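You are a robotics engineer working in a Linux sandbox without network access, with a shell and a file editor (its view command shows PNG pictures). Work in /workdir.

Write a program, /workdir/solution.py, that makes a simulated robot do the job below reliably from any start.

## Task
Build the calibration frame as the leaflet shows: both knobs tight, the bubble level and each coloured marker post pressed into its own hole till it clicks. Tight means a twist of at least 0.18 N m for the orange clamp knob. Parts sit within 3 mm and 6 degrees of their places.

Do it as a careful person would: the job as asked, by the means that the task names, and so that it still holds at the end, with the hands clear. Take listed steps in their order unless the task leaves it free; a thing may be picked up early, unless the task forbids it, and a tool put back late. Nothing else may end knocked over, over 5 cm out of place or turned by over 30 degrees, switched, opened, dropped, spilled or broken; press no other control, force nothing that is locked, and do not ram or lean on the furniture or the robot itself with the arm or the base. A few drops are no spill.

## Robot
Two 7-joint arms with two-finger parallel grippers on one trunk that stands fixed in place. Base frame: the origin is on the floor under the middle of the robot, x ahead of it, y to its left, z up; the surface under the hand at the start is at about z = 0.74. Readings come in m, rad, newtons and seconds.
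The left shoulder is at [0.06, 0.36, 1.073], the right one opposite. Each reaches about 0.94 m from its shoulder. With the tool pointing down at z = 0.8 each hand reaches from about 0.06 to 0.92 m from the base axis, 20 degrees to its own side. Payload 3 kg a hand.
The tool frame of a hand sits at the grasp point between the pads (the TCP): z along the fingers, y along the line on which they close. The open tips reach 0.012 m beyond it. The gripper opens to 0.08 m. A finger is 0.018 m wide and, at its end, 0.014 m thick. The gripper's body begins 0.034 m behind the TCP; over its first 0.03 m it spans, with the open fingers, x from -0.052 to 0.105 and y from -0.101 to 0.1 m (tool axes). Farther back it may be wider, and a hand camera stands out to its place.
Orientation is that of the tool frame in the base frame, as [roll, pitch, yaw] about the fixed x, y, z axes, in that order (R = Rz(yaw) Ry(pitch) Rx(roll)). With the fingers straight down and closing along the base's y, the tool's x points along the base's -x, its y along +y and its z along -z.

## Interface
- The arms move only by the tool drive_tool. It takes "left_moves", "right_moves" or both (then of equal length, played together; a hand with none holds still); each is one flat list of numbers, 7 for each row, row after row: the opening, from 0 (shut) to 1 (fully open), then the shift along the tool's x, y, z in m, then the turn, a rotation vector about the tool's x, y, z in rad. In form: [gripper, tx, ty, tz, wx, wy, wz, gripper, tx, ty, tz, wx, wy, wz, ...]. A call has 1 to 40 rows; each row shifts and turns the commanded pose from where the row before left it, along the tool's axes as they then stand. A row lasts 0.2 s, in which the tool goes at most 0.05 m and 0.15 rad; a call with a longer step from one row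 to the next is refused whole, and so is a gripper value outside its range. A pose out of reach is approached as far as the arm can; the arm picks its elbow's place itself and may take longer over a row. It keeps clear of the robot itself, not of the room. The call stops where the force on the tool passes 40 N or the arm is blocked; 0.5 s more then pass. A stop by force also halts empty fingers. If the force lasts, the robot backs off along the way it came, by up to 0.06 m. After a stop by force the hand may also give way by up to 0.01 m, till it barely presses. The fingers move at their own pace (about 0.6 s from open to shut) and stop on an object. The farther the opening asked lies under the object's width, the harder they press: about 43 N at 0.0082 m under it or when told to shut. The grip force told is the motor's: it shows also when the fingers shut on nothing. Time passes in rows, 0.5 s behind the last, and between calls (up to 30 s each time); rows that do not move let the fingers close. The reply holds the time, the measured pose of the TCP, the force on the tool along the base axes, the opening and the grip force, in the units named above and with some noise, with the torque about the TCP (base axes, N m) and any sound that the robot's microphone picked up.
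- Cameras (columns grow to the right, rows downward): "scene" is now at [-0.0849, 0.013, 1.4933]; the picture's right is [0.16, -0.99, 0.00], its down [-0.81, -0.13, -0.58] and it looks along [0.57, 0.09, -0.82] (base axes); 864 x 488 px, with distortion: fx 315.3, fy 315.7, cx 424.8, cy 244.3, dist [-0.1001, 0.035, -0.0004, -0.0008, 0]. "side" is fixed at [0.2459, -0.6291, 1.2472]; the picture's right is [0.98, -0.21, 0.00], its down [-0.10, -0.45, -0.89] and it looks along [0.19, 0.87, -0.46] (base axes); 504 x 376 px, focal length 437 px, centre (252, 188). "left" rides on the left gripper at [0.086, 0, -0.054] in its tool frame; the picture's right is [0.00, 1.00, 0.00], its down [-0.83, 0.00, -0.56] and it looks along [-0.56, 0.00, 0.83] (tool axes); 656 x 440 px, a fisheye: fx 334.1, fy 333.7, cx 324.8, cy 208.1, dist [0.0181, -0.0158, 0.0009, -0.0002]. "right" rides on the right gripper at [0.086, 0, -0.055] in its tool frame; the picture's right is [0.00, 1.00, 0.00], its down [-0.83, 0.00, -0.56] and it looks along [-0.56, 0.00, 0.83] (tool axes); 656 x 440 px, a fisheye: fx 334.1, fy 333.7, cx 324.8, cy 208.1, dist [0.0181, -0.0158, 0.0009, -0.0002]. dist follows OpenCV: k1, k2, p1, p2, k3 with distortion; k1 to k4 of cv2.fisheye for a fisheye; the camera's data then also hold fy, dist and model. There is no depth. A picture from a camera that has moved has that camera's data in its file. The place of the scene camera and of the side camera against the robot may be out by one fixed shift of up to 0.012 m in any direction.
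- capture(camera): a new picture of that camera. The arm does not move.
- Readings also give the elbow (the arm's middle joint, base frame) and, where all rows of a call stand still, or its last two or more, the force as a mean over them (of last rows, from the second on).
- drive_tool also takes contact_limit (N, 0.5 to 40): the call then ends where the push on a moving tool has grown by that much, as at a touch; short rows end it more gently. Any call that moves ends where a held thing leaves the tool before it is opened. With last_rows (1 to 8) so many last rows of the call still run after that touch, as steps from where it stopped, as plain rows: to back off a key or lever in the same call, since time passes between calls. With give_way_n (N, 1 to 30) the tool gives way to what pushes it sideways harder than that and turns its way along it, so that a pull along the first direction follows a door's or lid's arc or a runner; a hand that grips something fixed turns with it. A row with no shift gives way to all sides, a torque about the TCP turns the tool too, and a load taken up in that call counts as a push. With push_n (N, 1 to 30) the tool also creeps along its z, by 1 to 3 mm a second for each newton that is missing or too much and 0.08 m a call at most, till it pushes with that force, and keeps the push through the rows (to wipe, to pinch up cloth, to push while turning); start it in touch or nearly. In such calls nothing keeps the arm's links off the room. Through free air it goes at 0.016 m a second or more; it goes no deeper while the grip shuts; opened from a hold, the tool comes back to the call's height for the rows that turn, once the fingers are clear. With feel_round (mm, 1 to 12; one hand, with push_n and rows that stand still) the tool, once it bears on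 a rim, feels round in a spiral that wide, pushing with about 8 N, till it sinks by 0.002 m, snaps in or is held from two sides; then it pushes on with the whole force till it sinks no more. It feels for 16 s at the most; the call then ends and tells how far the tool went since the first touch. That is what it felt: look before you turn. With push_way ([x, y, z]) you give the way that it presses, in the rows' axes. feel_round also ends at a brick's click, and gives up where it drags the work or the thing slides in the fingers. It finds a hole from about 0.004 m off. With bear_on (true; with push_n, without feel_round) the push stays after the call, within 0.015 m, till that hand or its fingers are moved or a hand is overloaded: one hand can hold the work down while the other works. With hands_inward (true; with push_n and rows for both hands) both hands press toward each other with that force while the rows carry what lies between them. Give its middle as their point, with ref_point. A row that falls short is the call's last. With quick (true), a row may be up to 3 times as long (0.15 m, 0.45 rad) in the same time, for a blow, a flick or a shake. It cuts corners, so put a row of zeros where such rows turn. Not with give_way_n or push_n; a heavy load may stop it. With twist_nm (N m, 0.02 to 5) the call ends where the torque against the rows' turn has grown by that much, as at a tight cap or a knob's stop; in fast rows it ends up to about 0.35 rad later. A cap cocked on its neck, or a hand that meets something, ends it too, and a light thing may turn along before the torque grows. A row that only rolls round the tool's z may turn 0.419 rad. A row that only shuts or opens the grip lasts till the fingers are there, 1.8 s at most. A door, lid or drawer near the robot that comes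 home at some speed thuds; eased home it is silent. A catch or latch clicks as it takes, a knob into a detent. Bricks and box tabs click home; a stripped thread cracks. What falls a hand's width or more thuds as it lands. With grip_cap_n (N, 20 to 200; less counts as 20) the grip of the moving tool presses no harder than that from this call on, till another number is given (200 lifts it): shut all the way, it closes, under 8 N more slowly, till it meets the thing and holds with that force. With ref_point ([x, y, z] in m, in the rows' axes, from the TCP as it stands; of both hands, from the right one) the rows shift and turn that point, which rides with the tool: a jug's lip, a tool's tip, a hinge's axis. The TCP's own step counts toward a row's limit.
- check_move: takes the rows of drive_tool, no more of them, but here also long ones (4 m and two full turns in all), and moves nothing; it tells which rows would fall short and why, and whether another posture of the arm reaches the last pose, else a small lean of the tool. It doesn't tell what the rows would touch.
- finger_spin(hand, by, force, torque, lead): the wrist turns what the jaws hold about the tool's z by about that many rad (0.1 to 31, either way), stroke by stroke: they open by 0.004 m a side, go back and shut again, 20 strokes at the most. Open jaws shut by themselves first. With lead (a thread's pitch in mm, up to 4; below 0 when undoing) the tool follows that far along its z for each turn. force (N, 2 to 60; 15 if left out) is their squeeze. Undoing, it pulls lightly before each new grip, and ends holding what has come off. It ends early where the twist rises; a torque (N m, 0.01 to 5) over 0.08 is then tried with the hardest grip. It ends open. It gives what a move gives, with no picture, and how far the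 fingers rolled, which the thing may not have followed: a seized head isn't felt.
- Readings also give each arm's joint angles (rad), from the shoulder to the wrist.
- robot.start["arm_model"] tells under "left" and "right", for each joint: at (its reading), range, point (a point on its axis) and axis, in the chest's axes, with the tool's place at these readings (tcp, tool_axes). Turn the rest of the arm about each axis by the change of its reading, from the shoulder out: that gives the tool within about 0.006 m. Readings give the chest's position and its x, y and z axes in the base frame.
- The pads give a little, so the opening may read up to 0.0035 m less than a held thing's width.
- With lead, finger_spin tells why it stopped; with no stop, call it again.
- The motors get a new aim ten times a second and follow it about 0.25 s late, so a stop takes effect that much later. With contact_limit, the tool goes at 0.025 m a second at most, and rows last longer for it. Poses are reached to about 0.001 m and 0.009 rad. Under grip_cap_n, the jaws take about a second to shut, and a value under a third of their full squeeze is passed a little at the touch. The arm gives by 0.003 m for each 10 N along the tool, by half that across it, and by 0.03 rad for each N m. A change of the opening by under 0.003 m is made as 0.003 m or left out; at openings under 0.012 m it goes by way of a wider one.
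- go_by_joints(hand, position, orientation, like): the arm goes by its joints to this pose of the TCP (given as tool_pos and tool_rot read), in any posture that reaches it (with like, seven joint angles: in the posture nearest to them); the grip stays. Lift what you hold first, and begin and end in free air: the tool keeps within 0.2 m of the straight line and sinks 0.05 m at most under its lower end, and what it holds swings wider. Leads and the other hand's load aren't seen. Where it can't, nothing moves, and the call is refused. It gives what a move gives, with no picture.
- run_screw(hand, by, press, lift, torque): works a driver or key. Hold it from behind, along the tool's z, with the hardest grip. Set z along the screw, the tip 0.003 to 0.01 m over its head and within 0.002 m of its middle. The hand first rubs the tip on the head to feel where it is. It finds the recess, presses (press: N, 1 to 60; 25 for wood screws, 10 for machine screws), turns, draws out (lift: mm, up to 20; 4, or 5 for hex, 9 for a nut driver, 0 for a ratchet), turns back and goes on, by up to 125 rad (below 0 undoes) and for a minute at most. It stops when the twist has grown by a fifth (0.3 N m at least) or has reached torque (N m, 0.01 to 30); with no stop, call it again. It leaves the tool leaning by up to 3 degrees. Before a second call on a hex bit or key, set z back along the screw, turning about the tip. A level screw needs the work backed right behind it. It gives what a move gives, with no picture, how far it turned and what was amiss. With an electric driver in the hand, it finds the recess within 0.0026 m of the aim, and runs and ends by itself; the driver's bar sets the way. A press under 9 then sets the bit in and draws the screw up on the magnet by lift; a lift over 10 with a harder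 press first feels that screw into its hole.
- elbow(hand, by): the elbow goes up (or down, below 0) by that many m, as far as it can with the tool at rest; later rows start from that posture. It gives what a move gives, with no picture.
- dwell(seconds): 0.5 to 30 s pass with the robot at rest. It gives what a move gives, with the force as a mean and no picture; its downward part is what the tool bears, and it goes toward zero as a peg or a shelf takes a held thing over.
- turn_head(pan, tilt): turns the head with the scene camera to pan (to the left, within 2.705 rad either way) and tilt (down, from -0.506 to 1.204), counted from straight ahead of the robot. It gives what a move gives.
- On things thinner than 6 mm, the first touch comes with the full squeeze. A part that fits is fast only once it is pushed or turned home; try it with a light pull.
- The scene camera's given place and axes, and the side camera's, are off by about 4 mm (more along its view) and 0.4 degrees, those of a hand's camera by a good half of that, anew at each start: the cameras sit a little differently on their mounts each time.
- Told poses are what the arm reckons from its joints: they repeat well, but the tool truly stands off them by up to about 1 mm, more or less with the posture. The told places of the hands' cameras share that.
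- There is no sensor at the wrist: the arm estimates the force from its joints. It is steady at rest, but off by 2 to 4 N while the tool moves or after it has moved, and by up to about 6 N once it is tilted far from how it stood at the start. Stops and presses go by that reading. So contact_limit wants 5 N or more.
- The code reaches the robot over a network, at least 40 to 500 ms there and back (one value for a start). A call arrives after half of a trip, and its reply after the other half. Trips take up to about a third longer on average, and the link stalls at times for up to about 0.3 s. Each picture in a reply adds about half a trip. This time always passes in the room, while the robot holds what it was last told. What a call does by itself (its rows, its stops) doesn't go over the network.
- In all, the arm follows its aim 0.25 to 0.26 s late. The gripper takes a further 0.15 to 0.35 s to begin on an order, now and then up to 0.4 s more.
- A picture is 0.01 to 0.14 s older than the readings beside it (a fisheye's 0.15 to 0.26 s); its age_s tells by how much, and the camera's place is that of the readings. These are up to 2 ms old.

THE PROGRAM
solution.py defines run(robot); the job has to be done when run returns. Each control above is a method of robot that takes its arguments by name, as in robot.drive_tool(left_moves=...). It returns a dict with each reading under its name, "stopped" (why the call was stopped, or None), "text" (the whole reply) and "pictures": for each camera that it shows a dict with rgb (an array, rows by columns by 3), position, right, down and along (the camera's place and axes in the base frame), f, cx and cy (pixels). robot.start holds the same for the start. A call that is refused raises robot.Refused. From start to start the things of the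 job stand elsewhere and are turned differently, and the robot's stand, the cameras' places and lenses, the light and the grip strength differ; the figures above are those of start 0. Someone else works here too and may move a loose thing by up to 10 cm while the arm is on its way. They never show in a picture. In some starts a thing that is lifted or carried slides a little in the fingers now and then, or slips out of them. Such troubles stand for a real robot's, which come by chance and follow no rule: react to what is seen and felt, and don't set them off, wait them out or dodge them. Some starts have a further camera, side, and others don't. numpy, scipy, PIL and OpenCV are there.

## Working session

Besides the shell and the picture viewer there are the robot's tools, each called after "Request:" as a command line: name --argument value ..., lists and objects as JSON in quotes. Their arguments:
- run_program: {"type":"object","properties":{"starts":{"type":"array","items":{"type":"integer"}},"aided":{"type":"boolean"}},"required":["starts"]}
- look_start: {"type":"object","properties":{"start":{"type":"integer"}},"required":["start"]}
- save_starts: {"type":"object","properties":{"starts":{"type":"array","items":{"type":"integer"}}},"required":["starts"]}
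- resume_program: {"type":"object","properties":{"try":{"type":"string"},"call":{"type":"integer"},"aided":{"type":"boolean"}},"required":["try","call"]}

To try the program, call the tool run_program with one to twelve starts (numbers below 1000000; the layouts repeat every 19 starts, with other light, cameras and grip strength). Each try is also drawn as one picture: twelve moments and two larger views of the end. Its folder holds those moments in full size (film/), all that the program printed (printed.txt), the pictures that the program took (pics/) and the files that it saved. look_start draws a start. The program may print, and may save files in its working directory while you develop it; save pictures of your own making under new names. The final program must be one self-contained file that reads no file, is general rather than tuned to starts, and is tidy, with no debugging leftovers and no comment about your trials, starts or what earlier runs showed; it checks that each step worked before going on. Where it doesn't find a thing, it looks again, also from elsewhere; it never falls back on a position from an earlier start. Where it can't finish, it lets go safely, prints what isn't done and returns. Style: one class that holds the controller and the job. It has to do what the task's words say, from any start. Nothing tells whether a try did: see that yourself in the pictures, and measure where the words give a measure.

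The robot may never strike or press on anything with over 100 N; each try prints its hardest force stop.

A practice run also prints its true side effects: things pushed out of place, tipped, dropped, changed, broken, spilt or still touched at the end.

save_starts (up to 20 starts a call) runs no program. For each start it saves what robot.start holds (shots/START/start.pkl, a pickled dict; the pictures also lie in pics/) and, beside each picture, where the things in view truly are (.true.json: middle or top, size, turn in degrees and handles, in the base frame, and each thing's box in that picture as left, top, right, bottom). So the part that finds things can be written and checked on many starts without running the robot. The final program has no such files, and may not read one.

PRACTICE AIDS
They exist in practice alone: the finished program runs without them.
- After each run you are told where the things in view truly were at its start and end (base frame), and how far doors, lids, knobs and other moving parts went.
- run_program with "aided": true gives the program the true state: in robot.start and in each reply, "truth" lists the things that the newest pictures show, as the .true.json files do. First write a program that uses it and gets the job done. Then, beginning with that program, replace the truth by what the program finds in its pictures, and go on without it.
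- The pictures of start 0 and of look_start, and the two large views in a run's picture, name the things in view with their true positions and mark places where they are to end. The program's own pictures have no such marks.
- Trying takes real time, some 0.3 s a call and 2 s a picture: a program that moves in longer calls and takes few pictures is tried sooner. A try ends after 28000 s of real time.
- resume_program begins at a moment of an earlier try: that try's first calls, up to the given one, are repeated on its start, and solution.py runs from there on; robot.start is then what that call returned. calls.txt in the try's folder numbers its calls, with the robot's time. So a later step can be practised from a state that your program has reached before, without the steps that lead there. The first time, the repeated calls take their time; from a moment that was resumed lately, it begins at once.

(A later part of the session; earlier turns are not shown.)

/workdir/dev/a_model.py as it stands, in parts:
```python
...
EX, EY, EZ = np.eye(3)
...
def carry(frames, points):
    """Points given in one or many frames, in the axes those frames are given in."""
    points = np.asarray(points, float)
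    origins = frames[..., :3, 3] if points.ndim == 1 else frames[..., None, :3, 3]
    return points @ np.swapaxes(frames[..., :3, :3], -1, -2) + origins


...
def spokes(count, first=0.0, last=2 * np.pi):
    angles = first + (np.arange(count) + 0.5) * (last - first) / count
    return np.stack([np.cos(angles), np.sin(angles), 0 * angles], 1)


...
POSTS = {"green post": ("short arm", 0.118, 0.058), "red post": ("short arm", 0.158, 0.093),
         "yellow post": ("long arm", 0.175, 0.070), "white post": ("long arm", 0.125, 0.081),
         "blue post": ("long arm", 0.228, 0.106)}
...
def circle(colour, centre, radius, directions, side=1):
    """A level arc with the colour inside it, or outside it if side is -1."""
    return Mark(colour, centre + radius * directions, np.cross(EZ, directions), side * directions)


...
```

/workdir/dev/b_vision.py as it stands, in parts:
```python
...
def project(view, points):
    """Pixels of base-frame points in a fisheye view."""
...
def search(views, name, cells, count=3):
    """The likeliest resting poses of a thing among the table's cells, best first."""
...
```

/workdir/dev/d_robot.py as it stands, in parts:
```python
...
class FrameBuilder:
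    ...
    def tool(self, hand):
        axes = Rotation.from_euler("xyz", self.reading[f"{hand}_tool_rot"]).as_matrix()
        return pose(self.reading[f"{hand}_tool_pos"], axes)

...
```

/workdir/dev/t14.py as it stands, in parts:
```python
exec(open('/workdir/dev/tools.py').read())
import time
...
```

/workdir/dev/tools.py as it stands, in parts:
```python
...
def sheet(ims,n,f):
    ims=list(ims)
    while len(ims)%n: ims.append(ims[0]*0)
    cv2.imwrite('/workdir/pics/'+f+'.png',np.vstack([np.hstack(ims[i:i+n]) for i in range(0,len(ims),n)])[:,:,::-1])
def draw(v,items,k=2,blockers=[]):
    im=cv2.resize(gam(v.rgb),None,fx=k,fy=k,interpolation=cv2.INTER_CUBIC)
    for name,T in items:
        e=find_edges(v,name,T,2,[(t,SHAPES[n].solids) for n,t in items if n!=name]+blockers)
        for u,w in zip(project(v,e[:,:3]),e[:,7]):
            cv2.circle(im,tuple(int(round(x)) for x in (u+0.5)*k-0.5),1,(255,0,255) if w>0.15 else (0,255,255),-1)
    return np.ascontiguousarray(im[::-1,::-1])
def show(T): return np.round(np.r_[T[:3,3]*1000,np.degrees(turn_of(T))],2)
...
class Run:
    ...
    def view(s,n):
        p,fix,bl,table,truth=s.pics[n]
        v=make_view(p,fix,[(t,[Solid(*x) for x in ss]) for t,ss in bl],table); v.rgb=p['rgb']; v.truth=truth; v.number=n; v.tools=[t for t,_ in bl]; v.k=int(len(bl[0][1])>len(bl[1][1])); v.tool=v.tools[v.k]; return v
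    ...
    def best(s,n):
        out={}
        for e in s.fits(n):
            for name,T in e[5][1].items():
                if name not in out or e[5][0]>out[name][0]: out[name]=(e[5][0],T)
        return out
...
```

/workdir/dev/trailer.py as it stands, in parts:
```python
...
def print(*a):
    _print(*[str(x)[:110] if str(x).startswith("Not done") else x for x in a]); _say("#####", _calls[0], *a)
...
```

Request:
run_program --starts '[0,2,3,5,6,7,8,9,10,11,12,13]' --aided true

```text
start 0: the program ran to its end; ended at 2023 s after 1127 calls; force stops 1, the hardest at 40 N; side effects: none; picture: runs/026_start0/film.png
truly, at the start (base frame, m): steel corner piece middle [0.472, 0.091, 0.758], turned -19.0 degrees; long frame arm middle [0.497, 0.421, 0.753], turned -169.0 degrees; short frame arm middle [0.581, 0.203, 0.753], turned 93.0 degrees; orange clamp knob middle [0.638, -0.062, 0.746], turned -18.0 degrees; orange clamp knob middle [0.433, 0.245, 0.746], turned 123.0 degrees; bubble level middle [0.559, -0.128, 0.75], turned 56.0 degrees; yellow marker post middle [0.47, -0.094, 0.748], turned -140.0 degrees; red marker post middle [0.447, -0.18, 0.791], turned 180.0 degrees; green marker post middle [0.333, -0.087, 0.748], turned 146.0 degrees; blue marker post middle [0.543, -0.18, 0.797], turned 180.0 degrees; white marker post middle [0.591, -0.18, 0.785], turned 180.0 degrees; calibration frame leaflet middle [0.829, 0.103, 0.873], turned -92.0 degrees
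truly, at the end (base frame, m): steel corner piece middle [0.52, 0.04, 0.759], turned 103.0 degrees; long frame arm middle [0.523, 0.147, 0.753], turned 105.0 degrees; short frame arm middle [0.46, -0.006, 0.753], turned -166.0 degrees; orange clamp knob middle [0.54, 0.085, 0.772], turned -123.0 degrees; orange clamp knob middle [0.489, 0.002, 0.772], turned 52.0 degrees; bubble level middle [0.556, 0.018, 0.764], turned 94.0 degrees; yellow marker post middle [0.512, 0.187, 0.791], turned -63.0 degrees; red marker post middle [0.403, -0.02, 0.803], turned 164.0 degrees; green marker post middle [0.442, -0.011, 0.785], turned 74.0 degrees; blue marker post middle [0.499, 0.238, 0.809], turned -105.0 degrees; white marker post middle [0.525, 0.138, 0.797], turned 68.0 degrees; white spacer middle [0.395, -0.53, 0.753], turned -90.0 degrees; white spacer middle [0.395, -0.475, 0.753], turned -90.0 degrees; battery pack middle [0.485, -0.5, 0.751], turned -90.0 degrees; gear motor middle [0.485, -0.623, 0.752], turned 90.0 degrees
Setback: the corner slipped out of the fingers.
Setback: the frame is not where it was.
Setback: the frame is not where it was.
Setback: the first knob does not show on its seat.
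Setback: the green post does not find its hole.
Setback: the frame is not where it was.
calls 1127 pics 157 sim 2023 real 2531 cpu 221 asides 6

start 2: the program ran to its end; ended at 1530 s after 836 calls; force stops 0; side effects: none; picture: runs/026_start2/film.png
truly, at the start (base frame, m): steel corner piece middle [0.632, 0.019, 0.758], turned -174.0 degrees; long frame arm middle [0.672, 0.282, 0.753], turned 60.0 degrees; short frame arm middle [0.505, 0.021, 0.753], turned 100.0 degrees; orange clamp knob middle [0.524, 0.234, 0.746], turned 82.0 degrees; orange clamp knob middle [0.786, 0.149, 0.746], turned -162.0 degrees; bubble level middle [0.834, -0.157, 0.75], turned 131.0 degrees; yellow marker post middle [0.583, -0.136, 0.748], turned 20.0 degrees; red marker post middle [0.597, -0.28, 0.791], turned 180.0 degrees; green marker post middle [0.573, -0.38, 0.748], turned -121.0 degrees; blue marker post middle [0.693, -0.28, 0.797], turned -180.0 degrees; white marker post middle [0.741, -0.28, 0.785], turned -180.0 degrees; white spacer middle [0.545, -0.575, 0.753], turned -90.0 degrees; calibration frame leaflet middle [0.942, 0.106, 0.873], turned -89.0 degrees; battery pack middle [0.635, -0.6, 0.751], turned -90.0 degrees; white spacer middle [0.545, -0.63, 0.753], turned -90.0 degrees; motor board middle [0.725, -0.6, 0.749], turned -90.0 degrees
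truly, at the end (base frame, m): steel corner piece middle [0.592, -0.017, 0.759], turned 118.0 degrees; long frame arm middle [0.569, 0.087, 0.753], turned 120.0 degrees; short frame arm middle [0.546, -0.077, 0.753], turned -151.0 degrees; orange clamp knob middle [0.601, 0.031, 0.772], turned 37.0 degrees; orange clamp knob middle [0.573, -0.062, 0.772], turned 133.0 degrees; bubble level middle [0.634, -0.03, 0.764], turned 176.0 degrees; yellow marker post middle [0.583, -0.136, 0.748], turned 20.0 degrees; red marker post middle [0.597, -0.28, 0.791], turned 180.0 degrees; green marker post middle [0.722, -0.078, 0.749], turned 157.0 degrees; blue marker post middle [0.693, -0.28, 0.797], turned -180.0 degrees; white marker post middle [0.741, -0.28, 0.785], turned -180.0 degrees; white spacer middle [0.545, -0.575, 0.753], turned -90.0 degrees; white spacer middle [0.545, -0.63, 0.753], turned -90.0 degrees
Setback: the green post does not find its hole.
Setback: the green post does not find its hole.
Setback: the first knob is not to be seen.
Setback: the corner is not to be seen.
Setback: the first knob is not to be seen.
Setback: the first knob is not to be seen.
Setback: the corner is not to be seen.
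Not done: the long arm is not fitted; the short arm is not fitted; the first knob is not fitted; the second kn
calls 836 pics 126 sim 1530 real 2141 cpu 194 asides 3

start 3: the program ran to its end; ended at 987 s after 658 calls; force stops 0; side effects: none; picture: runs/026_start3/film.png
truly, at the start (base frame, m): steel corner piece middle [0.752, 0.173, 0.758], turned -118.0 degrees; long frame arm middle [0.769, 0.538, 0.753], turned 156.0 degrees; short frame arm middle [0.71, 0.359, 0.753], turned -53.0 degrees; orange clamp knob middle [0.619, 0.198, 0.746], turned 14.0 degrees; orange clamp knob middle [0.659, 0.04, 0.746], turned -3.0 degrees; bubble level middle [0.788, 0.053, 0.75], turned -86.0 degrees; yellow marker post middle [0.753, -0.093, 0.748], turned 166.0 degrees; red marker post middle [0.647, -0.13, 0.791], turned 180.0 degrees; green marker post middle [0.546, 0.237, 0.748], turned 132.0 degrees; blue marker post middle [0.743, -0.13, 0.797], turned 180.0 degrees; white marker post middle [0.791, -0.13, 0.785], turned 180.0 degrees; white spacer middle [0.595, -0.425, 0.753], turned -90.0 degrees
truly, at the end (base frame, m): steel corner piece middle [0.672, 0.053, 0.759], turned 103.0 degrees; long frame arm middle [0.676, 0.16, 0.753], turned 104.0 degrees; short frame arm middle [0.611, 0.006, 0.753], turned -166.0 degrees; orange clamp knob middle [0.641, 0.014, 0.772], turned -85.0 degrees; orange clamp knob middle [0.693, 0.097, 0.772], turned -46.0 degrees; bubble level middle [0.708, 0.029, 0.764], turned -73.0 degrees; yellow marker post middle [0.666, 0.199, 0.791], turned -82.0 degrees; red marker post middle [0.554, -0.008, 0.803], turned 179.0 degrees; green marker post middle [0.593, 0.002, 0.785], turned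 98.0 degrees; blue marker post middle [0.653, 0.25, 0.809], turned 164.0 degrees; white marker post middle [0.679, 0.151, 0.797], turned 179.0 degrees
calls 658 pics 70 sim 987 real 1561 cpu 85 asides 3

start 5: the program ran to its end; ended at 2262 s after 1247 calls; force stops 1, the hardest at 40 N; side effects: none; picture: runs/026_start5/film.png
truly, at the start (base frame, m): steel corner piece middle [0.657, 0.186, 0.758], turned -172.0 degrees; long frame arm middle [0.505, 0.391, 0.753], turned 174.0 degrees; short frame arm middle [0.615, 0.306, 0.753], turned 163.0 degrees; orange clamp knob middle [0.573, -0.12, 0.746], turned -9.0 degrees; orange clamp knob middle [0.463, 0.039, 0.746], turned -74.0 degrees; bubble level middle [0.394, 0.069, 0.75], turned 7.0 degrees; yellow marker post middle [0.45, -0.055, 0.748], turned 42.0 degrees; red marker post middle [0.497, -0.18, 0.791], turned 180.0 degrees; green marker post middle [0.54, 0.063, 0.748], turned -31.0 degrees; blue marker post middle [0.593, -0.18, 0.797], turned -180.0 degrees; white marker post middle [0.641, -0.18, 0.785], turned -180.0 degrees; white spacer middle [0.445, -0.475, 0.753], turned -90.0 degrees; calibration frame leaflet middle [0.855, 0.116, 0.873], turned -96.0 degrees; battery pack middle [0.535, -0.5, 0.751], turned -90.0 degrees
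truly, at the end (base frame, m): steel corner piece middle [0.572, 0.183, 0.759], turned -60.0 degrees; long frame arm middle [0.599, 0.078, 0.753], turned -59.0 degrees; short frame arm middle [0.616, 0.244, 0.753], turned 30.0 degrees; orange clamp knob middle [0.565, 0.134, 0.772], turned -54.0 degrees; orange clamp knob middle [0.59, 0.228, 0.772], turned -51.0 degrees; bubble level middle [0.53, 0.194, 0.764], turned 37.0 degrees; yellow marker post middle [0.619, 0.043, 0.791], turned 75.0 degrees; red marker post middle [0.667, 0.273, 0.803], turned 131.0 degrees; green marker post middle [0.632, 0.253, 0.785], turned -36.0 degrees; blue marker post middle [0.647, -0.002, 0.809], turned -149.0 degrees; white marker post middle [0.46, 0.042, 0.749], turned -179.0 degrees; white spacer middle [0.445, -0.53, 0.753], turned -90.0 degrees; white spacer middle [0.445, -0.475, 0.753], turned -90.0 degrees; battery pack middle [0.535, -0.5, 0.751], turned -90.0 degrees; gear motor middle [0.535, -0.623, 0.752], turned 90.0 degrees
Setback: the long arm slipped out of the fingers.
Setback: the green post does not find its hole.
Setback: the red post does not find its hole.
Setback: the red post does not find its hole.
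Setback: the white post does not find its hole.
Setback: the first knob is not to be seen.
Setback: the first knob is not to be seen.
Not done: the long arm is not fitted; the short arm is not fitted; the first knob is not fitted; the second kn
calls 1247 pics 164 sim 2262 real 2772 cpu 211 asides 5

start 6: the program ran to its end; ended at 1572 s after 888 calls; force stops 0; side effects: none; picture: runs/026_start6/film.png
truly, at the start (base frame, m): steel corner piece middle [0.639, 0.14, 0.758], turned -51.0 degrees; long frame arm middle [0.776, 0.39, 0.753], turned 52.0 degrees; short frame arm middle [0.804, 0.184, 0.753], turned 123.0 degrees; orange clamp knob middle [0.699, -0.051, 0.746], turned -180.0 degrees; orange clamp knob middle [0.815, -0.099, 0.746], turned 84.0 degrees; bubble level middle [0.678, 0.014, 0.75], turned 127.0 degrees; yellow marker post middle [0.71, -0.171, 0.748], turned 155.0 degrees; red marker post middle [0.647, -0.23, 0.791], turned 180.0 degrees; green marker post middle [0.838, 0.053, 0.748], turned 93.0 degrees; blue marker post middle [0.743, -0.23, 0.797], turned 180.0 degrees; white marker post middle [0.791, -0.23, 0.785], turned 180.0 degrees; white spacer middle [0.595, -0.525, 0.753], turned -90.0 degrees; battery pack middle [0.685, -0.55, 0.751], turned -90.0 degrees; motor board middle [0.775, -0.55, 0.749], turned -90.0 degrees
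truly, at the end (base frame, m): steel corner piece middle [0.584, 0.16, 0.759], turned -76.0 degrees; long frame arm middle [0.581, 0.051, 0.753], turned -75.0 degrees; short frame arm middle [0.643, 0.207, 0.753], turned 15.0 degrees; orange clamp knob middle [0.564, 0.115, 0.772], turned 166.0 degrees; orange clamp knob middle [0.614, 0.199, 0.772], turned 101.0 degrees; bubble level middle [0.547, 0.182, 0.764], turned 141.0 degrees; yellow marker post middle [0.591, 0.012, 0.791], turned -138.0 degrees; red marker post middle [0.699, 0.221, 0.803], turned 89.0 degrees; green marker post middle [0.661, 0.211, 0.785], turned 35.0 degrees; blue marker post middle [0.605, -0.039, 0.809], turned -150.0 degrees; white marker post middle [0.578, 0.061, 0.797], turned -166.0 degrees
Setback: the green post does not find its hole.
Setback: the green post slipped out of the fingers.
Setback: the frame is not where it was.
Setback: the yellow post slipped out of the fingers.
calls 888 pics 106 sim 1572 real 2015 cpu 122 asides 4

start 7: the program ran to its end; ended at 1154 s after 685 calls; force stops 0; side effects: none; picture: runs/026_start7/film.png
truly, at the start (base frame, m): steel corner piece middle [0.605, 0.124, 0.758], turned 84.0 degrees; long frame arm middle [0.574, 0.416, 0.753], turned -150.0 degrees; short frame arm middle [0.628, 0.257, 0.753], turned 4.0 degrees; orange clamp knob middle [0.5, 0.159, 0.746], turned 52.0 degrees; orange clamp knob middle [0.647, -0.046, 0.746], turned 85.0 degrees; bubble level middle [0.436, -0.258, 0.75], turned -63.0 degrees; yellow marker post middle [0.488, 0.077, 0.748], turned -16.0 degrees; red marker post middle [0.547, -0.18, 0.791], turned 180.0 degrees; green marker post middle [0.556, -0.019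, 0.748], turned 32.0 degrees; blue marker post middle [0.643, -0.18, 0.797], turned 180.0 degrees; white marker post middle [0.691, -0.18, 0.785], turned 180.0 degrees; white spacer middle [0.495, -0.475, 0.753], turned -90.0 degrees; battery pack middle [0.585, -0.5, 0.751], turned -90.0 degrees; white spacer middle [0.495, -0.53, 0.753], turned -90.0 degrees
truly, at the end (base frame, m): steel corner piece middle [0.633, 0.142, 0.759], turned -61.0 degrees; long frame arm middle [0.657, 0.037, 0.753], turned -61.0 degrees; short frame arm middle [0.678, 0.203, 0.753], turned 29.0 degrees; orange clamp knob middle [0.652, 0.188, 0.772], turned 71.0 degrees; orange clamp knob middle [0.625, 0.094, 0.772], turned 113.0 degrees; bubble level middle [0.592, 0.154, 0.764], turned -35.0 degrees; yellow marker post middle [0.677, 0.001, 0.791], turned -76.0 degrees; red marker post middle [0.729, 0.231, 0.803], turned -180.0 degrees; green marker post middle [0.694, 0.212, 0.785], turned -80.0 degrees; blue marker post middle [0.703, -0.045, 0.809], turned -150.0 degrees; white marker post middle [0.653, 0.045, 0.797], turned -165.0 degrees; white spacer middle [0.495, -0.53, 0.753], turned -90.0 degrees; white spacer middle [0.495, -0.475, 0.753], turned -90.0 degrees
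Setback: the short arm slipped out of the fingers.
calls 685 pics 78 sim 1154 real 1729 cpu 100 asides 0

start 8: the program did not end by itself; ended at 60 s after 38 calls; force stops 0; side effects: none; picture: runs/026_start8/film.png
truly, at the start (base frame, m): steel corner piece middle [0.594, 0.12, 0.758], turned 74.0 degrees; long frame arm middle [0.68, 0.448, 0.753], turned 105.0 degrees; short frame arm middle [0.495, 0.305, 0.753], turned 32.0 degrees; orange clamp knob middle [0.532, -0.047, 0.746], turned -165.0 degrees; orange clamp knob middle [0.47, 0.154, 0.746], turned 30.0 degrees; bubble level middle [0.679, -0.018, 0.75], turned -30.0 degrees; yellow marker post middle [0.479, 0.081, 0.748], turned 124.0 degrees; red marker post middle [0.547, -0.18, 0.791], turned 180.0 degrees; green marker post middle [0.633, -0.081, 0.748], turned 174.0 degrees; blue marker post middle [0.643, -0.18, 0.797], turned 180.0 degrees; white marker post middle [0.691, -0.18, 0.785], turned 180.0 degrees; white spacer middle [0.495, -0.475, 0.753], turned -90.0 degrees
truly, at the end (base frame, m): steel corner piece middle [0.594, 0.12, 0.758], turned 74.0 degrees; long frame arm middle [0.68, 0.448, 0.753], turned 105.0 degrees; short frame arm middle [0.495, 0.305, 0.753], turned 32.0 degrees; orange clamp knob middle [0.532, -0.047, 0.746], turned -165.0 degrees; orange clamp knob middle [0.47, 0.154, 0.746], turned 30.0 degrees; bubble level middle [0.679, -0.018, 0.75], turned -30.0 degrees; yellow marker post middle [0.479, 0.081, 0.748], turned 124.0 degrees; red marker post middle [0.547, -0.18, 0.791], turned 180.0 degrees; green marker post middle [0.633, -0.081, 0.748], turned 174.0 degrees; blue marker post middle [0.643, -0.18, 0.797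], turned 180.0 degrees; white marker post middle [0.691, -0.18, 0.785], turned 180.0 degrees; white spacer middle [0.495, -0.53, 0.753], turned -90.0 degrees; white spacer middle [0.495, -0.475, 0.753], turned -90.0 degrees

start 9: the program ran to its end; ended at 1450 s after 931 calls; force stops 0; side effects: none; picture: runs/026_start9/film.png
truly, at the start (base frame, m): steel corner piece middle [0.703, 0.021, 0.758], turned -94.0 degrees; long frame arm middle [0.799, 0.193, 0.753], turned -148.0 degrees; short frame arm middle [0.672, 0.383, 0.753], turned 116.0 degrees; orange clamp knob middle [0.537, 0.007, 0.746], turned -105.0 degrees; orange clamp knob middle [0.826, -0.041, 0.746], turned 118.0 degrees; bubble level middle [0.804, -0.222, 0.75], turned -65.0 degrees; yellow marker post middle [0.812, -0.111, 0.748], turned 41.0 degrees; red marker post middle [0.647, -0.28, 0.791], turned 180.0 degrees; green marker post middle [0.668, -0.343, 0.748], turned 96.0 degrees; blue marker post middle [0.743, -0.28, 0.797], turned 180.0 degrees; white marker post middle [0.791, -0.28, 0.785], turned 180.0 degrees; white spacer middle [0.595, -0.63, 0.753], turned -90.0 degrees; white spacer middle [0.595, -0.575, 0.753], turned -90.0 degrees; gear motor middle [0.685, -0.723, 0.752], turned 90.0 degrees; battery pack middle [0.685, -0.6, 0.751], turned -90.0 degrees
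truly, at the end (base frame, m): steel corner piece middle [0.637, -0.032, 0.759], turned 120.0 degrees; long frame arm middle [0.613, 0.074, 0.753], turned 119.0 degrees; short frame arm middle [0.592, -0.092, 0.753], turned -151.0 degrees; orange clamp knob middle [0.619, -0.078, 0.772], turned -127.0 degrees; orange clamp knob middle [0.644, 0.016, 0.772], turned -2.0 degrees; bubble level middle [0.678, -0.044, 0.764], turned -97.0 degrees; yellow marker post middle [0.593, 0.109, 0.791], turned -81.0 degrees; red marker post middle [0.541, -0.121, 0.803], turned 178.0 degrees; green marker post middle [0.576, -0.101, 0.785], turned -93.0 degrees; blue marker post middle [0.568, 0.155, 0.809], turned -96.0 degrees; white marker post middle [0.618, 0.065, 0.797], turned -137.0 degrees
Setback: the long arm slipped out of the fingers.
Setback: the blue post does not find its hole.
calls 931 pics 110 sim 1450 real 1965 cpu 131 asides 5

start 10: the program ran to its end; ended at 1042 s after 592 calls; force stops 0; side effects: none; picture: runs/026_start10/film.png
truly, at the start (base frame, m): steel corner piece middle [0.592, -0.007, 0.758], turned -172.0 degrees; long frame arm middle [0.687, 0.248, 0.753], turned 73.0 degrees; short frame arm middle [0.488, 0.175, 0.753], turned -157.0 degrees; orange clamp knob middle [0.67, -0.175, 0.746], turned -10.0 degrees; orange clamp knob middle [0.491, -0.059, 0.746], turned 173.0 degrees; bubble level middle [0.723, -0.092, 0.75], turned -44.0 degrees; yellow marker post middle [0.743, -0.261, 0.748], turned 107.0 degrees; red marker post middle [0.547, -0.33, 0.791], turned 180.0 degrees; green marker post middle [0.492, -0.175, 0.748], turned 172.0 degrees; blue marker post middle [0.643, -0.33, 0.797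], turned 180.0 degrees; white marker post middle [0.691, -0.33, 0.785], turned 180.0 degrees; calibration frame leaflet middle [0.911, -0.056, 0.873], turned -96.0 degrees; white spacer middle [0.495, -0.625, 0.753], turned -90.0 degrees
truly, at the end (base frame, m): steel corner piece middle [0.64, -0.033, 0.759], turned 117.0 degrees; long frame arm middle [0.619, 0.072, 0.753], turned 118.0 degrees; short frame arm middle [0.593, -0.093, 0.753], turned -152.0 degrees; orange clamp knob middle [0.62, -0.078, 0.772], turned -15.0 degrees; orange clamp knob middle [0.65, 0.015, 0.772], turned 101.0 degrees; bubble level middle [0.681, -0.046, 0.764], turned -74.0 degrees; yellow marker post middle [0.599, 0.108, 0.791], turned -74.0 degrees; red marker post middle [0.542, -0.12, 0.803], turned -167.0 degrees; green marker post middle [0.577, -0.101, 0.785], turned -99.0 degrees; blue marker post middle [0.574, 0.154, 0.809], turned -137.0 degrees; white marker post middle [0.623, 0.064, 0.797], turned -137.0 degrees; white spacer middle [0.495, -0.625, 0.753], turned -90.0 degrees; white spacer middle [0.495, -0.68, 0.753], turned -90.0 degrees
calls 592 pics 64 sim 1042 real 1556 cpu 80 asides 2

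start 11: the program ran to its end; ended at 1327 s after 790 calls; force stops 0; side effects: none; picture: runs/026_start11/film.png
truly, at the start (base frame, m): steel corner piece middle [0.749, 0.132, 0.758], turned -86.0 degrees; long frame arm middle [0.688, 0.357, 0.753], turned -167.0 degrees; short frame arm middle [0.781, 0.276, 0.753], turned -170.0 degrees; orange clamp knob middle [0.676, -0.046, 0.746], turned -116.0 degrees; orange clamp knob middle [0.623, 0.002, 0.746], turned -170.0 degrees; bubble level middle [0.573, -0.107, 0.75], turned 126.0 degrees; yellow marker post middle [0.6, 0.079, 0.748], turned 82.0 degrees; red marker post middle [0.647, -0.23, 0.791], turned 180.0 degrees; green marker post middle [0.787, 0.017, 0.748], turned -93.0 degrees; blue marker post middle [0.743, -0.23, 0.797], turned 180.0 degrees; white marker post middle [0.791, -0.23, 0.785], turned 180.0 degrees; calibration frame leaflet middle [0.994, -0.068, 0.873], turned -95.0 degrees
truly, at the end (base frame, m): steel corner piece middle [0.674, 0.121, 0.759], turned -121.0 degrees; long frame arm middle [0.597, 0.046, 0.753], turned -119.0 degrees; short frame arm middle [0.75, 0.114, 0.753], turned -29.0 degrees; orange clamp knob middle [0.628, 0.104, 0.772], turned -144.0 degrees; orange clamp knob middle [0.723, 0.128, 0.772], turned 161.0 degrees; bubble level middle [0.664, 0.163, 0.764], turned 155.0 degrees; yellow marker post middle [0.577, 0.011, 0.791], turned -73.0 degrees; red marker post middle [0.801, 0.085, 0.803], turned -152.0 degrees; green marker post middle [0.766, 0.105, 0.785], turned 73.0 degrees; blue marker post middle [0.551, -0.035, 0.809], turned -149.0 degrees; white marker post middle [0.601, 0.054, 0.797], turned -150.0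 degrees
Setback: the corner slipped out of the fingers.
Setback: the corner slipped out of the fingers.
calls 790 pics 94 sim 1327 real 1829 cpu 128 asides 3

start 12: the program did not end by itself; ended at 76 s after 38 calls; force stops 0; side effects: none; picture: runs/026_start12/film.png
truly, at the start (base frame, m): steel corner piece middle [0.54, 0.066, 0.758], turned 174.0 degrees; long frame arm middle [0.494, 0.399, 0.753], turned -113.0 degrees; short frame arm middle [0.634, 0.319, 0.753], turned -96.0 degrees; orange clamp knob middle [0.654, 0.047, 0.746], turned -146.0 degrees; orange clamp knob middle [0.736, -0.176, 0.746], turned 153.0 degrees; bubble level middle [0.48, -0.063, 0.75], turned -120.0 degrees; yellow marker post middle [0.45, 0.209, 0.748], turned 53.0 degrees; red marker post middle [0.497, -0.13, 0.791], turned 180.0 degrees; green marker post middle [0.641, 0.165, 0.748], turned 84.0 degrees; blue marker post middle [0.593, -0.13, 0.797], turned 180.0 degrees; white marker post middle [0.641, -0.13, 0.785], turned 180.0 degrees; white spacer middle [0.445, -0.425, 0.753], turned -90.0 degrees; calibration frame leaflet middle [0.831, 0.248, 0.873], turned -89.0 degrees; battery pack middle [0.535, -0.45, 0.751], turned -90.0 degrees; motor board middle [0.625, -0.45, 0.749], turned -90.0 degrees; white spacer middle [0.445, -0.48, 0.753], turned -90.0 degrees
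truly, at the end (base frame, m): steel corner piece middle [0.54, 0.066, 0.758], turned 174.0 degrees; long frame arm middle [0.494, 0.399, 0.753], turned -113.0 degrees; short frame arm middle [0.634, 0.319, 0.753], turned -96.0 degrees; orange clamp knob middle [0.654, 0.047, 0.746], turned -146.0 degrees; orange clamp knob middle [0.736, -0.176, 0.746], turned 153.0 degrees; bubble level middle [0.48, -0.063, 0.75], turned -120.0 degrees; yellow marker post middle [0.45, 0.209, 0.748], turned 53.0 degrees; red marker post middle [0.497, -0.13, 0.791], turned 180.0 degrees; green marker post middle [0.641, 0.165, 0.748], turned 84.0 degrees; blue marker post middle [0.593, -0.13, 0.797], turned 180.0 degrees; white marker post middle [0.641, -0.13, 0.785], turned 180.0 degrees; white spacer middle [0.445, -0.48, 0.753], turned -90.0 degrees; white spacer middle [0.445, -0.425, 0.753], turned -90.0 degrees; gear motor middle [0.535, -0.573, 0.752], turned 90.0 degrees; battery pack middle [0.535, -0.45, 0.751], turned -90.0 degrees

start 13: the program did not end by itself; ended at 74 s after 38 calls; force stops 0; side effects: none; picture: runs/026_start13/film.png
truly, at the start (base frame, m): steel corner piece middle [0.596, 0.149, 0.758], turned -162.0 degrees; long frame arm middle [0.69, 0.429, 0.753], turned 173.0 degrees; short frame arm middle [0.603, 0.348, 0.753], turned 176.0 degrees; orange clamp knob middle [0.556, 0.035, 0.746], turned 131.0 degrees; orange clamp knob middle [0.63, -0.04, 0.746], turned -28.0 degrees; bubble level middle [0.673, 0.019, 0.75], turned -30.0 degrees; yellow marker post middle [0.831, -0.182, 0.748], turned 55.0 degrees; red marker post middle [0.597, -0.18, 0.791], turned 180.0 degrees; green marker post middle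 [0.644, -0.243, 0.748], turned -167.0 degrees; blue marker post middle [0.693, -0.18, 0.797], turned 180.0 degrees; white marker post middle [0.741, -0.18, 0.785], turned 180.0 degrees; calibration frame leaflet middle [0.842, 0.09, 0.873], turned -98.0 degrees; white spacer middle [0.545, -0.475, 0.753], turned -90.0 degrees
truly, at the end (base frame, m): steel corner piece middle [0.596, 0.149, 0.758], turned -162.0 degrees; long frame arm middle [0.69, 0.429, 0.753], turned 173.0 degrees; short frame arm middle [0.603, 0.348, 0.753], turned 176.0 degrees; orange clamp knob middle [0.556, 0.035, 0.746], turned 131.0 degrees; orange clamp knob middle [0.63, -0.04, 0.746], turned -28.0 degrees; bubble level middle [0.673, 0.019, 0.75], turned -30.0 degrees; yellow marker post middle [0.831, -0.182, 0.748], turned 55.0 degrees; red marker post middle [0.597, -0.18, 0.791], turned 180.0 degrees; green marker post middle [0.644, -0.243, 0.748], turned -167.0 degrees; blue marker post middle [0.693, -0.18, 0.797], turned 180.0 degrees; white marker post middle [0.741, -0.18, 0.785], turned 180.0 degrees; white spacer middle [0.545, -0.53, 0.753], turned -90.0 degrees; white spacer middle [0.545, -0.475, 0.753], turned -90.0 degrees
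```

```bash
cd /workdir; ls runs/026_start8; cat runs/026_start8/printed.txt; tail -3 runs/026_start8/calls.txt; dmesg 2>/dev/null | tail -5; cat /sys/fs/cgroup/memory.events /sys/fs/cgroup/memory.max /sys/fs/cgroup/memory.peak 2>/dev/null; grep -h "  tw " runs/026_start*/log.txt | cut -c1-100; df -h /workdir | tail -1; du -sh runs
```

```text
calls.txt
film
film.png
pics
printed.txt
solution.py
36 55.1 s capture
37 58.6 s drive_tool
38 60.1 s elbow
  tw 1 1 1
  tw 1 1 1
  tw 1 1 1
  tw 1 1 1
  tw 1 1 1
  tw 1 1 1
  tw 1 1 1
  tw 1 1 1
  tw 1 1 1
  tw 1 1 1
  tw 1 1 1
  tw 1 1 1
  tw 1 1 1
  tw 1 1 1
  tw 1 1 1
  tw 1 1 1
  tw 1 1 1
  tw 1 1 1
/dev/vda        252G  4.5G   77G   6% /
2.7G	runs
```

```bash
cd /workdir; awk '/take\(green/{f=1} f' runs/026_start2/log.txt | cut -c1-170 | head -70
```

```text
320 640s take(green post,plan(0.3 right left w0.0146))
      fit p34 green  0.74 [-0.8, -0.3, -0.1] [-0.0, 0.0, 1.1]
328   lower(right,0.7537,0.0050) -> 0.0002  z=13.9 F=[-0.2, 0.8, 2.1] o=28.8 g=0.1
329  close_on(right,<[568.5, -394.4, 753.7] y-108 t0>,.) -> None  z=13.8 F=[-0.2, 0.8, 2.0] o=14.3 g=20.9
330 656s  hand_over()
      held p35 green post 0.41 [-2.2, -0.6, -2.2] [0.0, 6.2, 0.1]
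342   measure_load(.,.) -> 0.0086 
356 696s fit_held(green post)
      held p37 green post 0.78 [-0.3, 0.8, 0.4] [-0.1, -0.6, -0.0]
360  measure_load(.) -> 0.0017 
      fit p37 short  0.72 [0.5, -0.4, 0.1] [0.0, 0.0, -0.3]
366  lower(left,0.8087) -> 0.0087  z=77.4 F=[0.4, 0.1, 0.8] o=17.5 g=21.3
      fit p38 green  0.64 [0.1, 2.4, -0.1] [-0.1, 0.6, -0.0]
      fit p38 short  0.73 [-0.1, 0.2, 0.1] [0.0, -0.0, 0.1]
374  lower(left,0.8079) -> 0.0092  z=77.1 F=[0.2, -1.3, -0.8] o=17.5 g=20.7
      fit p39 green  0.65 [-0.1, 1.6, -0.1] [-0.7, 0.1, 0.0]
      fit p39 short  0.71 [0.5, 0.0, 0.0] [0.0, -0.0, 0.1]
382  lower(left,0.8077) -> 0.0092  z=76.9 F=[-0.4, -0.5, -0.2] o=17.5 g=20.9
      fit p40 green  0.53 [-0.0, 1.1, -0.1] [-0.2, -0.4, 0.0]
      fit p40 short  0.71 [-0.3, 0.0, 0.1] [0.0, -0.0, -0.0]
390  lower(left,0.8076) -> 0.0088  z=76.4 F=[-0.3, 0.1, 1.1] o=17.5 g=20.9
      fit p41 green  0.58 [-0.3, 1.3, -0.0] [0.3, 0.5, -0.0]
      fit p41 short  0.71 [0.1, 0.2, 0.1] [0.0, -0.0, -0.0]
398  lower(left,0.8070) -> 0.0088  z=75.8 F=[-0.3, 0.5, 0.0] o=17.5 g=20.7
      fit p42 green  0.45 [0.1, 2.1, -0.1] [0.1, 0.4, 0.0]
      fit p42 short  0.71 [-0.0, 0.1, 0.0] [0.0, -0.0, 0.0]
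406  lower(left,0.8065) -> 0.0086  z=75.1 F=[0.3, -0.2, -0.1] o=17.5 g=21.1
      fit p43 green  0.45 [0.1, 1.6, -0.0] [0.6, 0.1, -0.0]
      fit p43 short  0.72 [0.0, -0.2, 0.0] [0.0, -0.0, 0.0]
##### 412 Setback: the green post does not find its hole.
412 759s free_hands()
414 762s  set_aside(green post)
414 762s   take(green post,plan(1.4 left right w0.019))
414 762s    hand_over()
      held p44 green post 0.50 [0.9, 0.1, -0.6] [0.1, 13.1, -0.0]
424     measure_load(.,.) -> 0.0212 
      held p46 green post 0.51 [0.3, -0.6, -0.4] [0.2, 10.5, -0.0]
436     measure_load(.,.) -> 0.0166 
      held p48 green post 0.41 [0.1, 0.3, -1.1] [0.0, -2.6, -0.0]
448     measure_load(.,.) -> 0.0037 
462 825s   put_down(<[700.0, -100.0, 746.8] y45 t87>)
468    lower(right,0.7532) -> 0.0003  z=13.5 F=[0.7, 1.8, 2.3] o=14.0 g=21.0
      fit p50 green  0.77 [-1.9, -2.9, -0.1] [-0.0, 0.0, 0.2]
472 840s survey()
509 905s take(green post,plan(0.3 right left w0.0146))
      fit p61 green  0.76 [-0.1, 0.5, -0.1] [-0.0, 0.0, 0.6]
515   lower(right,0.7536,0.0050) -> -0.0007  z=12.9 F=[-0.6, 0.5, 1.7] o=29.0 g=0.0
517  close_on(right,<[709.0, -92.9, 753.6] y-135 t0>,.) -> None  z=12.7 F=[-0.4, 0.2, 1.2] o=14.0 g=21.0
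518 941s  hand_over()
      held p62 green post 0.36 [-0.6, -0.7, -0.8] [0.0, 23.1, 0.1]
530   measure_load(.,.) -> 0.0229 
      held p64 green post 0.60 [-2.3, -0.3, 1.6] [0.0, -0.6, 0.1]
541   measure_load(.,.) -> 0.0033 
555 995s fit_held(green post)
      held p66 green post 0.72 [-1.4, 0.4, 2.3] [-0.0, -4.6, -0.0]
559  measure_load(.) -> 0.0089 
      fit p66 short  0.74 [-0.2, 0.2, 0.1] [-0.0, 0.0, 0.2]
563  lower(left,0.8108) -> 0.0069  z=77.7 F=[-0.4, -0.6, 1.3] o=17.5 g=21.0
      fit p67 green  0.72 [-1.8, 2.8, -0.0] [0.3, 0.6, 0.0]
      fit p67 short  0.71 [-0.1, 0.1, 0.1] [-0.0, 0.0, 0.0]
571  lower(left,0.8082) -> 0.0093  z=77.5 F=[-0.2, 0.1, 0.1] o=17.5 g=21.1
      fit p68 green  0.66 [-0.2, 0.9, 0.0] [0.9, 1.1, 0.0]
      fit p68 short  0.71 [0.1, -0.1, 0.1] [-0.0, 0.0, -0.1]
579  lower(left,0.8081) -> 0.0092  z=77.3 F=[-0.2, -0.6, 0.2] o=17.5 g=20.9
      fit p69 green  0.69 [-0.4, 0.9, 0.0] [0.6, 0.9, 0.0]
      fit p69 short  0.71 [0.1, -0.0, 0.1] [-0.0, 0.0, 0.1]
587  lower(left,0.8081) -> 0.0089  z=77.0 F=[-0.8, -1.8, 0.3] o=17.5 g=20.9
      fit p70 green  0.62 [-0.8, 1.0, 0.0] [0.6, 0.4, -0.0]
      fit p70 short  0.72 [0.0, 0.3, 0.0] [0.0, -0.0, 0.0]
595  lower(left,0.8075) -> 0.0091  z=76.6 F=[-0.5, -1.0, -0.8] o=17.5 g=21.3
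```

```bash
cd /workdir; cat > dev/z.py <<'E'
# zoom on a post's pin: TAG n n n ...
exec(open('/workdir/dev/tools.py').read())
ims=[]
for a in sys.argv[1:]:
    if '_' in a: r=Run(a); continue
    n=int(a); v=r.view(n); b=r.best(n); name=[x for x in b if x in POSTS][0]; k=4
    im=draw(v,[(x,y[1]) for x,y in b.items()],k)
    F=b[name][1]; sz=np.array(v.size[::-1])
    for P,c in ((carry(F,0.0028*spokes(16)),(0,255,255)),):
        for u in project(v,P): cv2.circle(im,tuple(int(x) for x in (sz-0.5-u)*k),1,c,-1)
    u=((sz-project(v,carry(F,0.015*EZ)))*k).astype(int); u[1]=np.clip(u[1],220,im.shape[0]-260)
    im=np.ascontiguousarray(im[u[1]-220:u[1]+260,u[0]-160:u[0]+160]); cv2.putText(im,'p%d'%n,(5,25),0,0.8,(255,255,0),2); ims.append(im)
    tr=[x for x in v.truth if name.split()[0] in x['name'] and 'post' in x['name']]
    if tr: print(n,name,'fit mid',(carry(F,POSTS[name][2]/2*EZ)*1000).round(1),'tilt %.1f'%np.degrees(np.arccos(F[2,2])),'truth',tr[0]['centre'],tr[0]['tilt'],'tool',show(v.tool)[:3],v.tool[:2,0].round(2))
sheet(ims,5,'v')
E
python dev/z.py 026_start2 37 38 39 40 43 66 67 68 69 70
```

```text
37 green post fit mid [531.1 -88.3 812. ] tilt 0.7 truth [0.53, -0.087, 0.813] 3 tool [530.4 -87.7 835.4] [0.02 1.  ]
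38 green post fit mid [531.3 -85.2 794.9] tilt 1.0 truth [0.531, -0.085, 0.795] 5 tool [530.6 -87.1 817.4] [0.02 1.  ]
39 green post fit mid [530.2 -85.5 794.9] tilt 0.8 truth [0.53, -0.087, 0.795] 8 tool [529.4 -89.1 817.2] [0.02 1.  ]
40 green post fit mid [530.4 -85.3 794.9] tilt 0.5 truth [0.53, -0.087, 0.795] 11 tool [529.5 -90.3 817. ] [0.02 1.  ]
43 green post fit mid [532.3 -84.9 795. ] tilt 0.2 truth [0.532, -0.088, 0.794] 20 tool [531.4 -94.7 815.2] [0.02 1.  ]
66 green post fit mid [532.6 -90.  810.1] tilt 4.7 truth [0.531, -0.088, 0.812] 1 tool [530.8 -87.5 835.3] [-0.48  0.88]
67 green post fit mid [529.7 -84.7 795. ] tilt 0.7 truth [0.53, -0.085, 0.795] 7 tool [530.8 -86.9 817.7] [-0.48  0.87]
68 green post fit mid [531.3 -86.2 795. ] tilt 1.3 truth [0.531, -0.087, 0.795] 9 tool [532.4 -89.2 817.5] [-0.48  0.87]
69 green post fit mid [530.4 -85.6 795. ] tilt 1.0 truth [0.53, -0.087, 0.795] 10 tool [531.6 -89.1 817.4] [-0.48  0.87]
70 green post fit mid [529.5 -87.4 795. ] tilt 0.7 truth [0.53, -0.089, 0.795] 12 tool [531.1 -91.7 816.8] [-0.48  0.87]
```

View /workdir/pics/v.png

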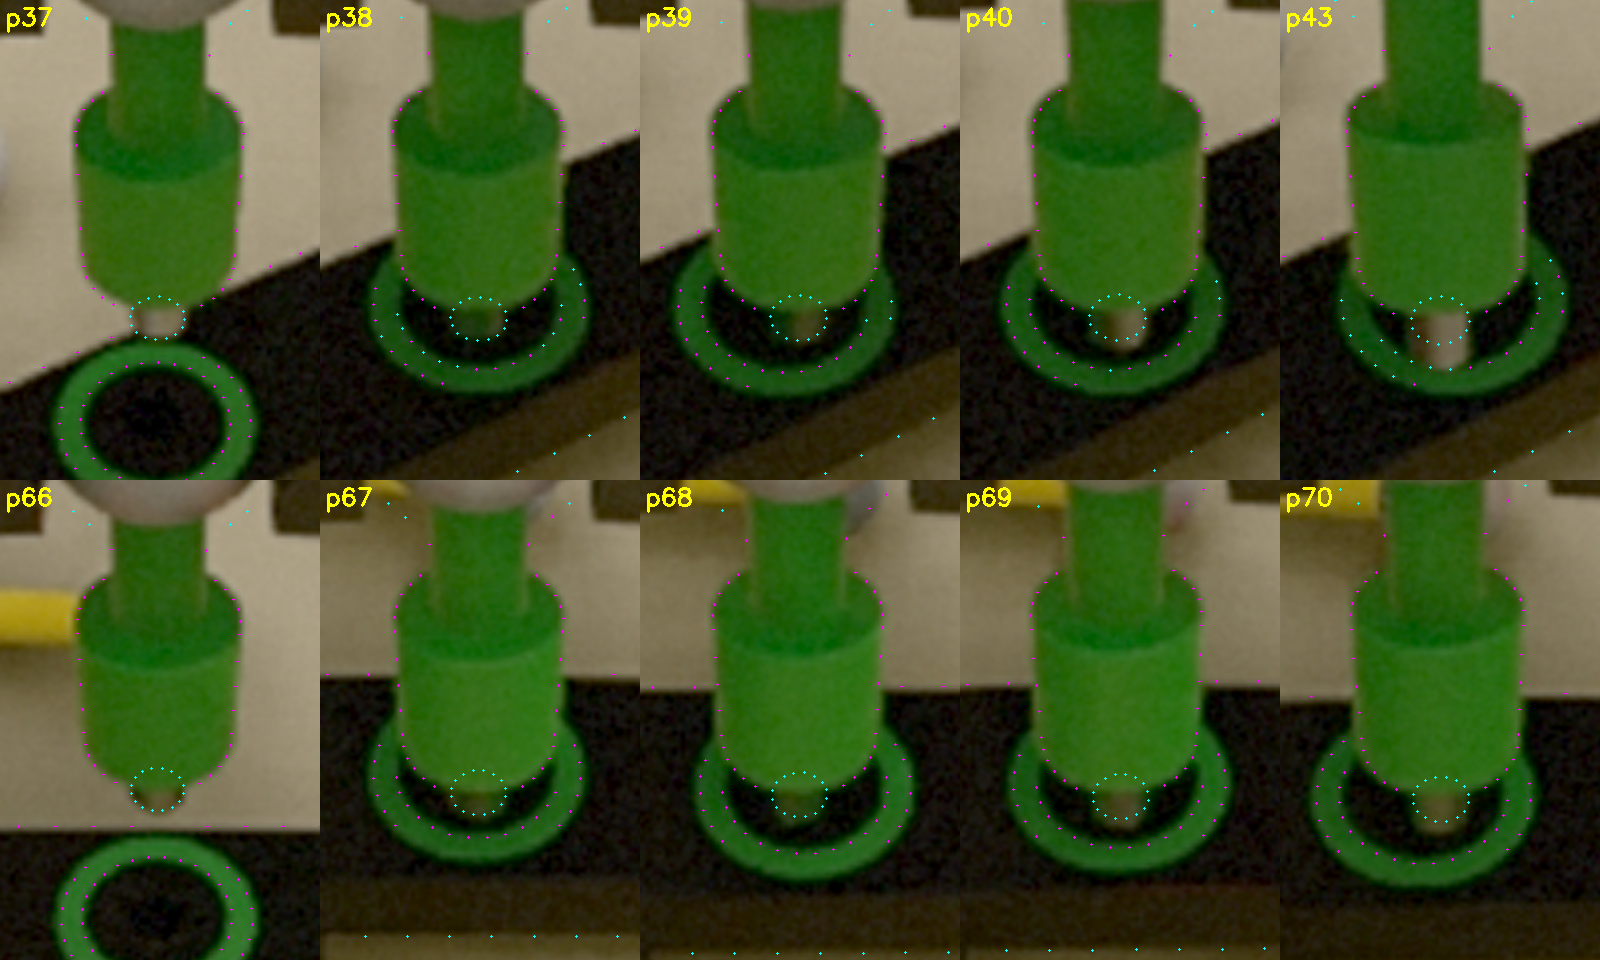

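```bash
cd /workdir; for s in 0 2 3 5 6 7 9 10 11; do echo -n "start$s: "; python - <<E
import re
L=open('runs/026_start$s/log.txt').read().split('\n'); out=[]; on=False
for l in L:
    m=re.search(r'fit_held\((\w+) post',l)
    if m: out.append('| '+m.group(1)); on=True; continue
    if on:
        m=re.search(r'lower\(.*-> (-?[\d.]+)',l)
        if m: out.append('%.1f'%(1000*float(m.group(1))))
        if 'snap' in l or 'click' in l: out.append('S')
        if 'press_from' in l: out.append('PFA')
        if 'Setback' in l: out.append('X'); on=False
        if 'confirm' in l: on=False
print(' '.join(out))
E
done; grep -h -B3 -A1 "frame is not where\|does not show" runs/026_start[06]/log.txt | cut -c1-150
```

```text
start0: | green 7.1 7.2 7.2 7.1 7.0 7.2 X | green 0.1 S | red 0.3 S | yellow 0.4 S | blue 10.7 1.7 S | white 10.9 10.9 10.9 X | white 1.2 S
start2: | green 8.7 9.2 9.2 8.8 8.8 8.6 X | green 6.9 9.3 9.2 8.9 9.1 8.5 X
start3: | green 6.0 8.5 3.5 PFA 0.3 S | red 0.1 S | yellow 10.8 0.7 S | blue -0.8 S | white 0.3 S
start5: | green 5.1 9.1 9.2 8.9 8.9 9.2 X | green 0.0 S | red 11.5 11.3 11.3 11.2 11.1 11.4 X | red 11.2 11.2 11.1 11.2 11.1 10.9 X | red 2.2 S | yellow 1.2 S | blue 11.0 11.0 11.1 2.2 S | white 12.7 12.5 12.5 12.6 12.7 12.7 X
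start6: | green 8.0 9.1 9.6 4.5 10.6 9.3 X | green 0.6 S | red 8.7 8.7 9.1 0.2 S | yellow X | yellow 1.6 S | blue 1.8 S | white 0.6 S
start7: | green 8.9 4.2 PFA 0.8 S | red 10.8 1.0 S | yellow 1.0 S | blue 11.4 0.9 S | white 10.4 10.5 10.6 1.6 S
start9: | green 8.5 1.0 S | red 11.5 11.6 11.5 2.6 S | yellow 0.7 S | blue 10.3 10.1 10.3 10.3 10.4 10.4 X | blue 9.1 0.8 S | white 1.5 S
start10: | green 0.2 S | red 0.9 S | yellow -0.4 S | blue -0.1 S | white 0.9 S
start11: | green 6.7 2.2 PFA 0.7 S | red 9.0 0.9 S | yellow 0.4 S | blue 2.2 S | white 12.4 12.5 12.1 12.1 3.4 S
      fit p24 corner 0.24 [5.1, 4.3, -0.1] [0.0, -0.0, -0.1]
      fit p24 corner 0.24 [-0.0, 7.3, -0.1] [0.0, -0.0, -0.0]
      fit p24 corner 0.25 [-5.2, 4.4, -0.0] [0.0, -0.0, -0.0]
##### 126 Setback: the frame is not where it was.
126 247s free_hands()
--
      fit p38 corner 0.25 [5.8, 4.3, -0.1] [0.0, -0.0, -0.2]
      fit p38 corner 0.25 [0.7, 7.2, -0.1] [0.0, -0.0, -0.2]
      fit p38 corner 0.25 [-4.4, 4.3, -0.1] [0.0, -0.0, -0.1]
##### 194 Setback: the frame is not where it was.
194 377s free_hands()
--
317 607s  confirm(first knob,left)
      fit p58 corner+long a+short  0.81 [0.6, 0.0, -0.3] [0.1, -0.0, 0.0]
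      fit p58 first  0.87 [-1.4, 1.6, 7.3] [-0.0, 0.0, -0.0]
##### 319 Setback: the first knob does not show on its seat.
319 608s free_hands()
--
      fit p128 long a 0.25 [6.1, 3.0, -0.0] [0.0, 0.0, -3.2]
      fit p128 long a 0.25 [0.9, 6.0, -0.0] [-0.0, -0.0, -3.2]
      fit p128 long a 0.24 [-5.1, 2.8, 0.0] [0.0, 0.0, 0.1]
##### 962 Setback: the frame is not where it was.
962 1742s free_hands()
--
      fit p72 long a 0.25 [4.7, 2.2, -0.0] [0.0, 0.0, 0.5]
      fit p72 long a 0.25 [-0.5, 5.2, -0.0] [0.0, 0.0, 0.5]
      fit p72 long a 0.25 [-5.7, 2.2, -0.0] [0.0, 0.0, 0.5]
##### 664 Setback: the frame is not where it was.
664 1221s free_hands()
```

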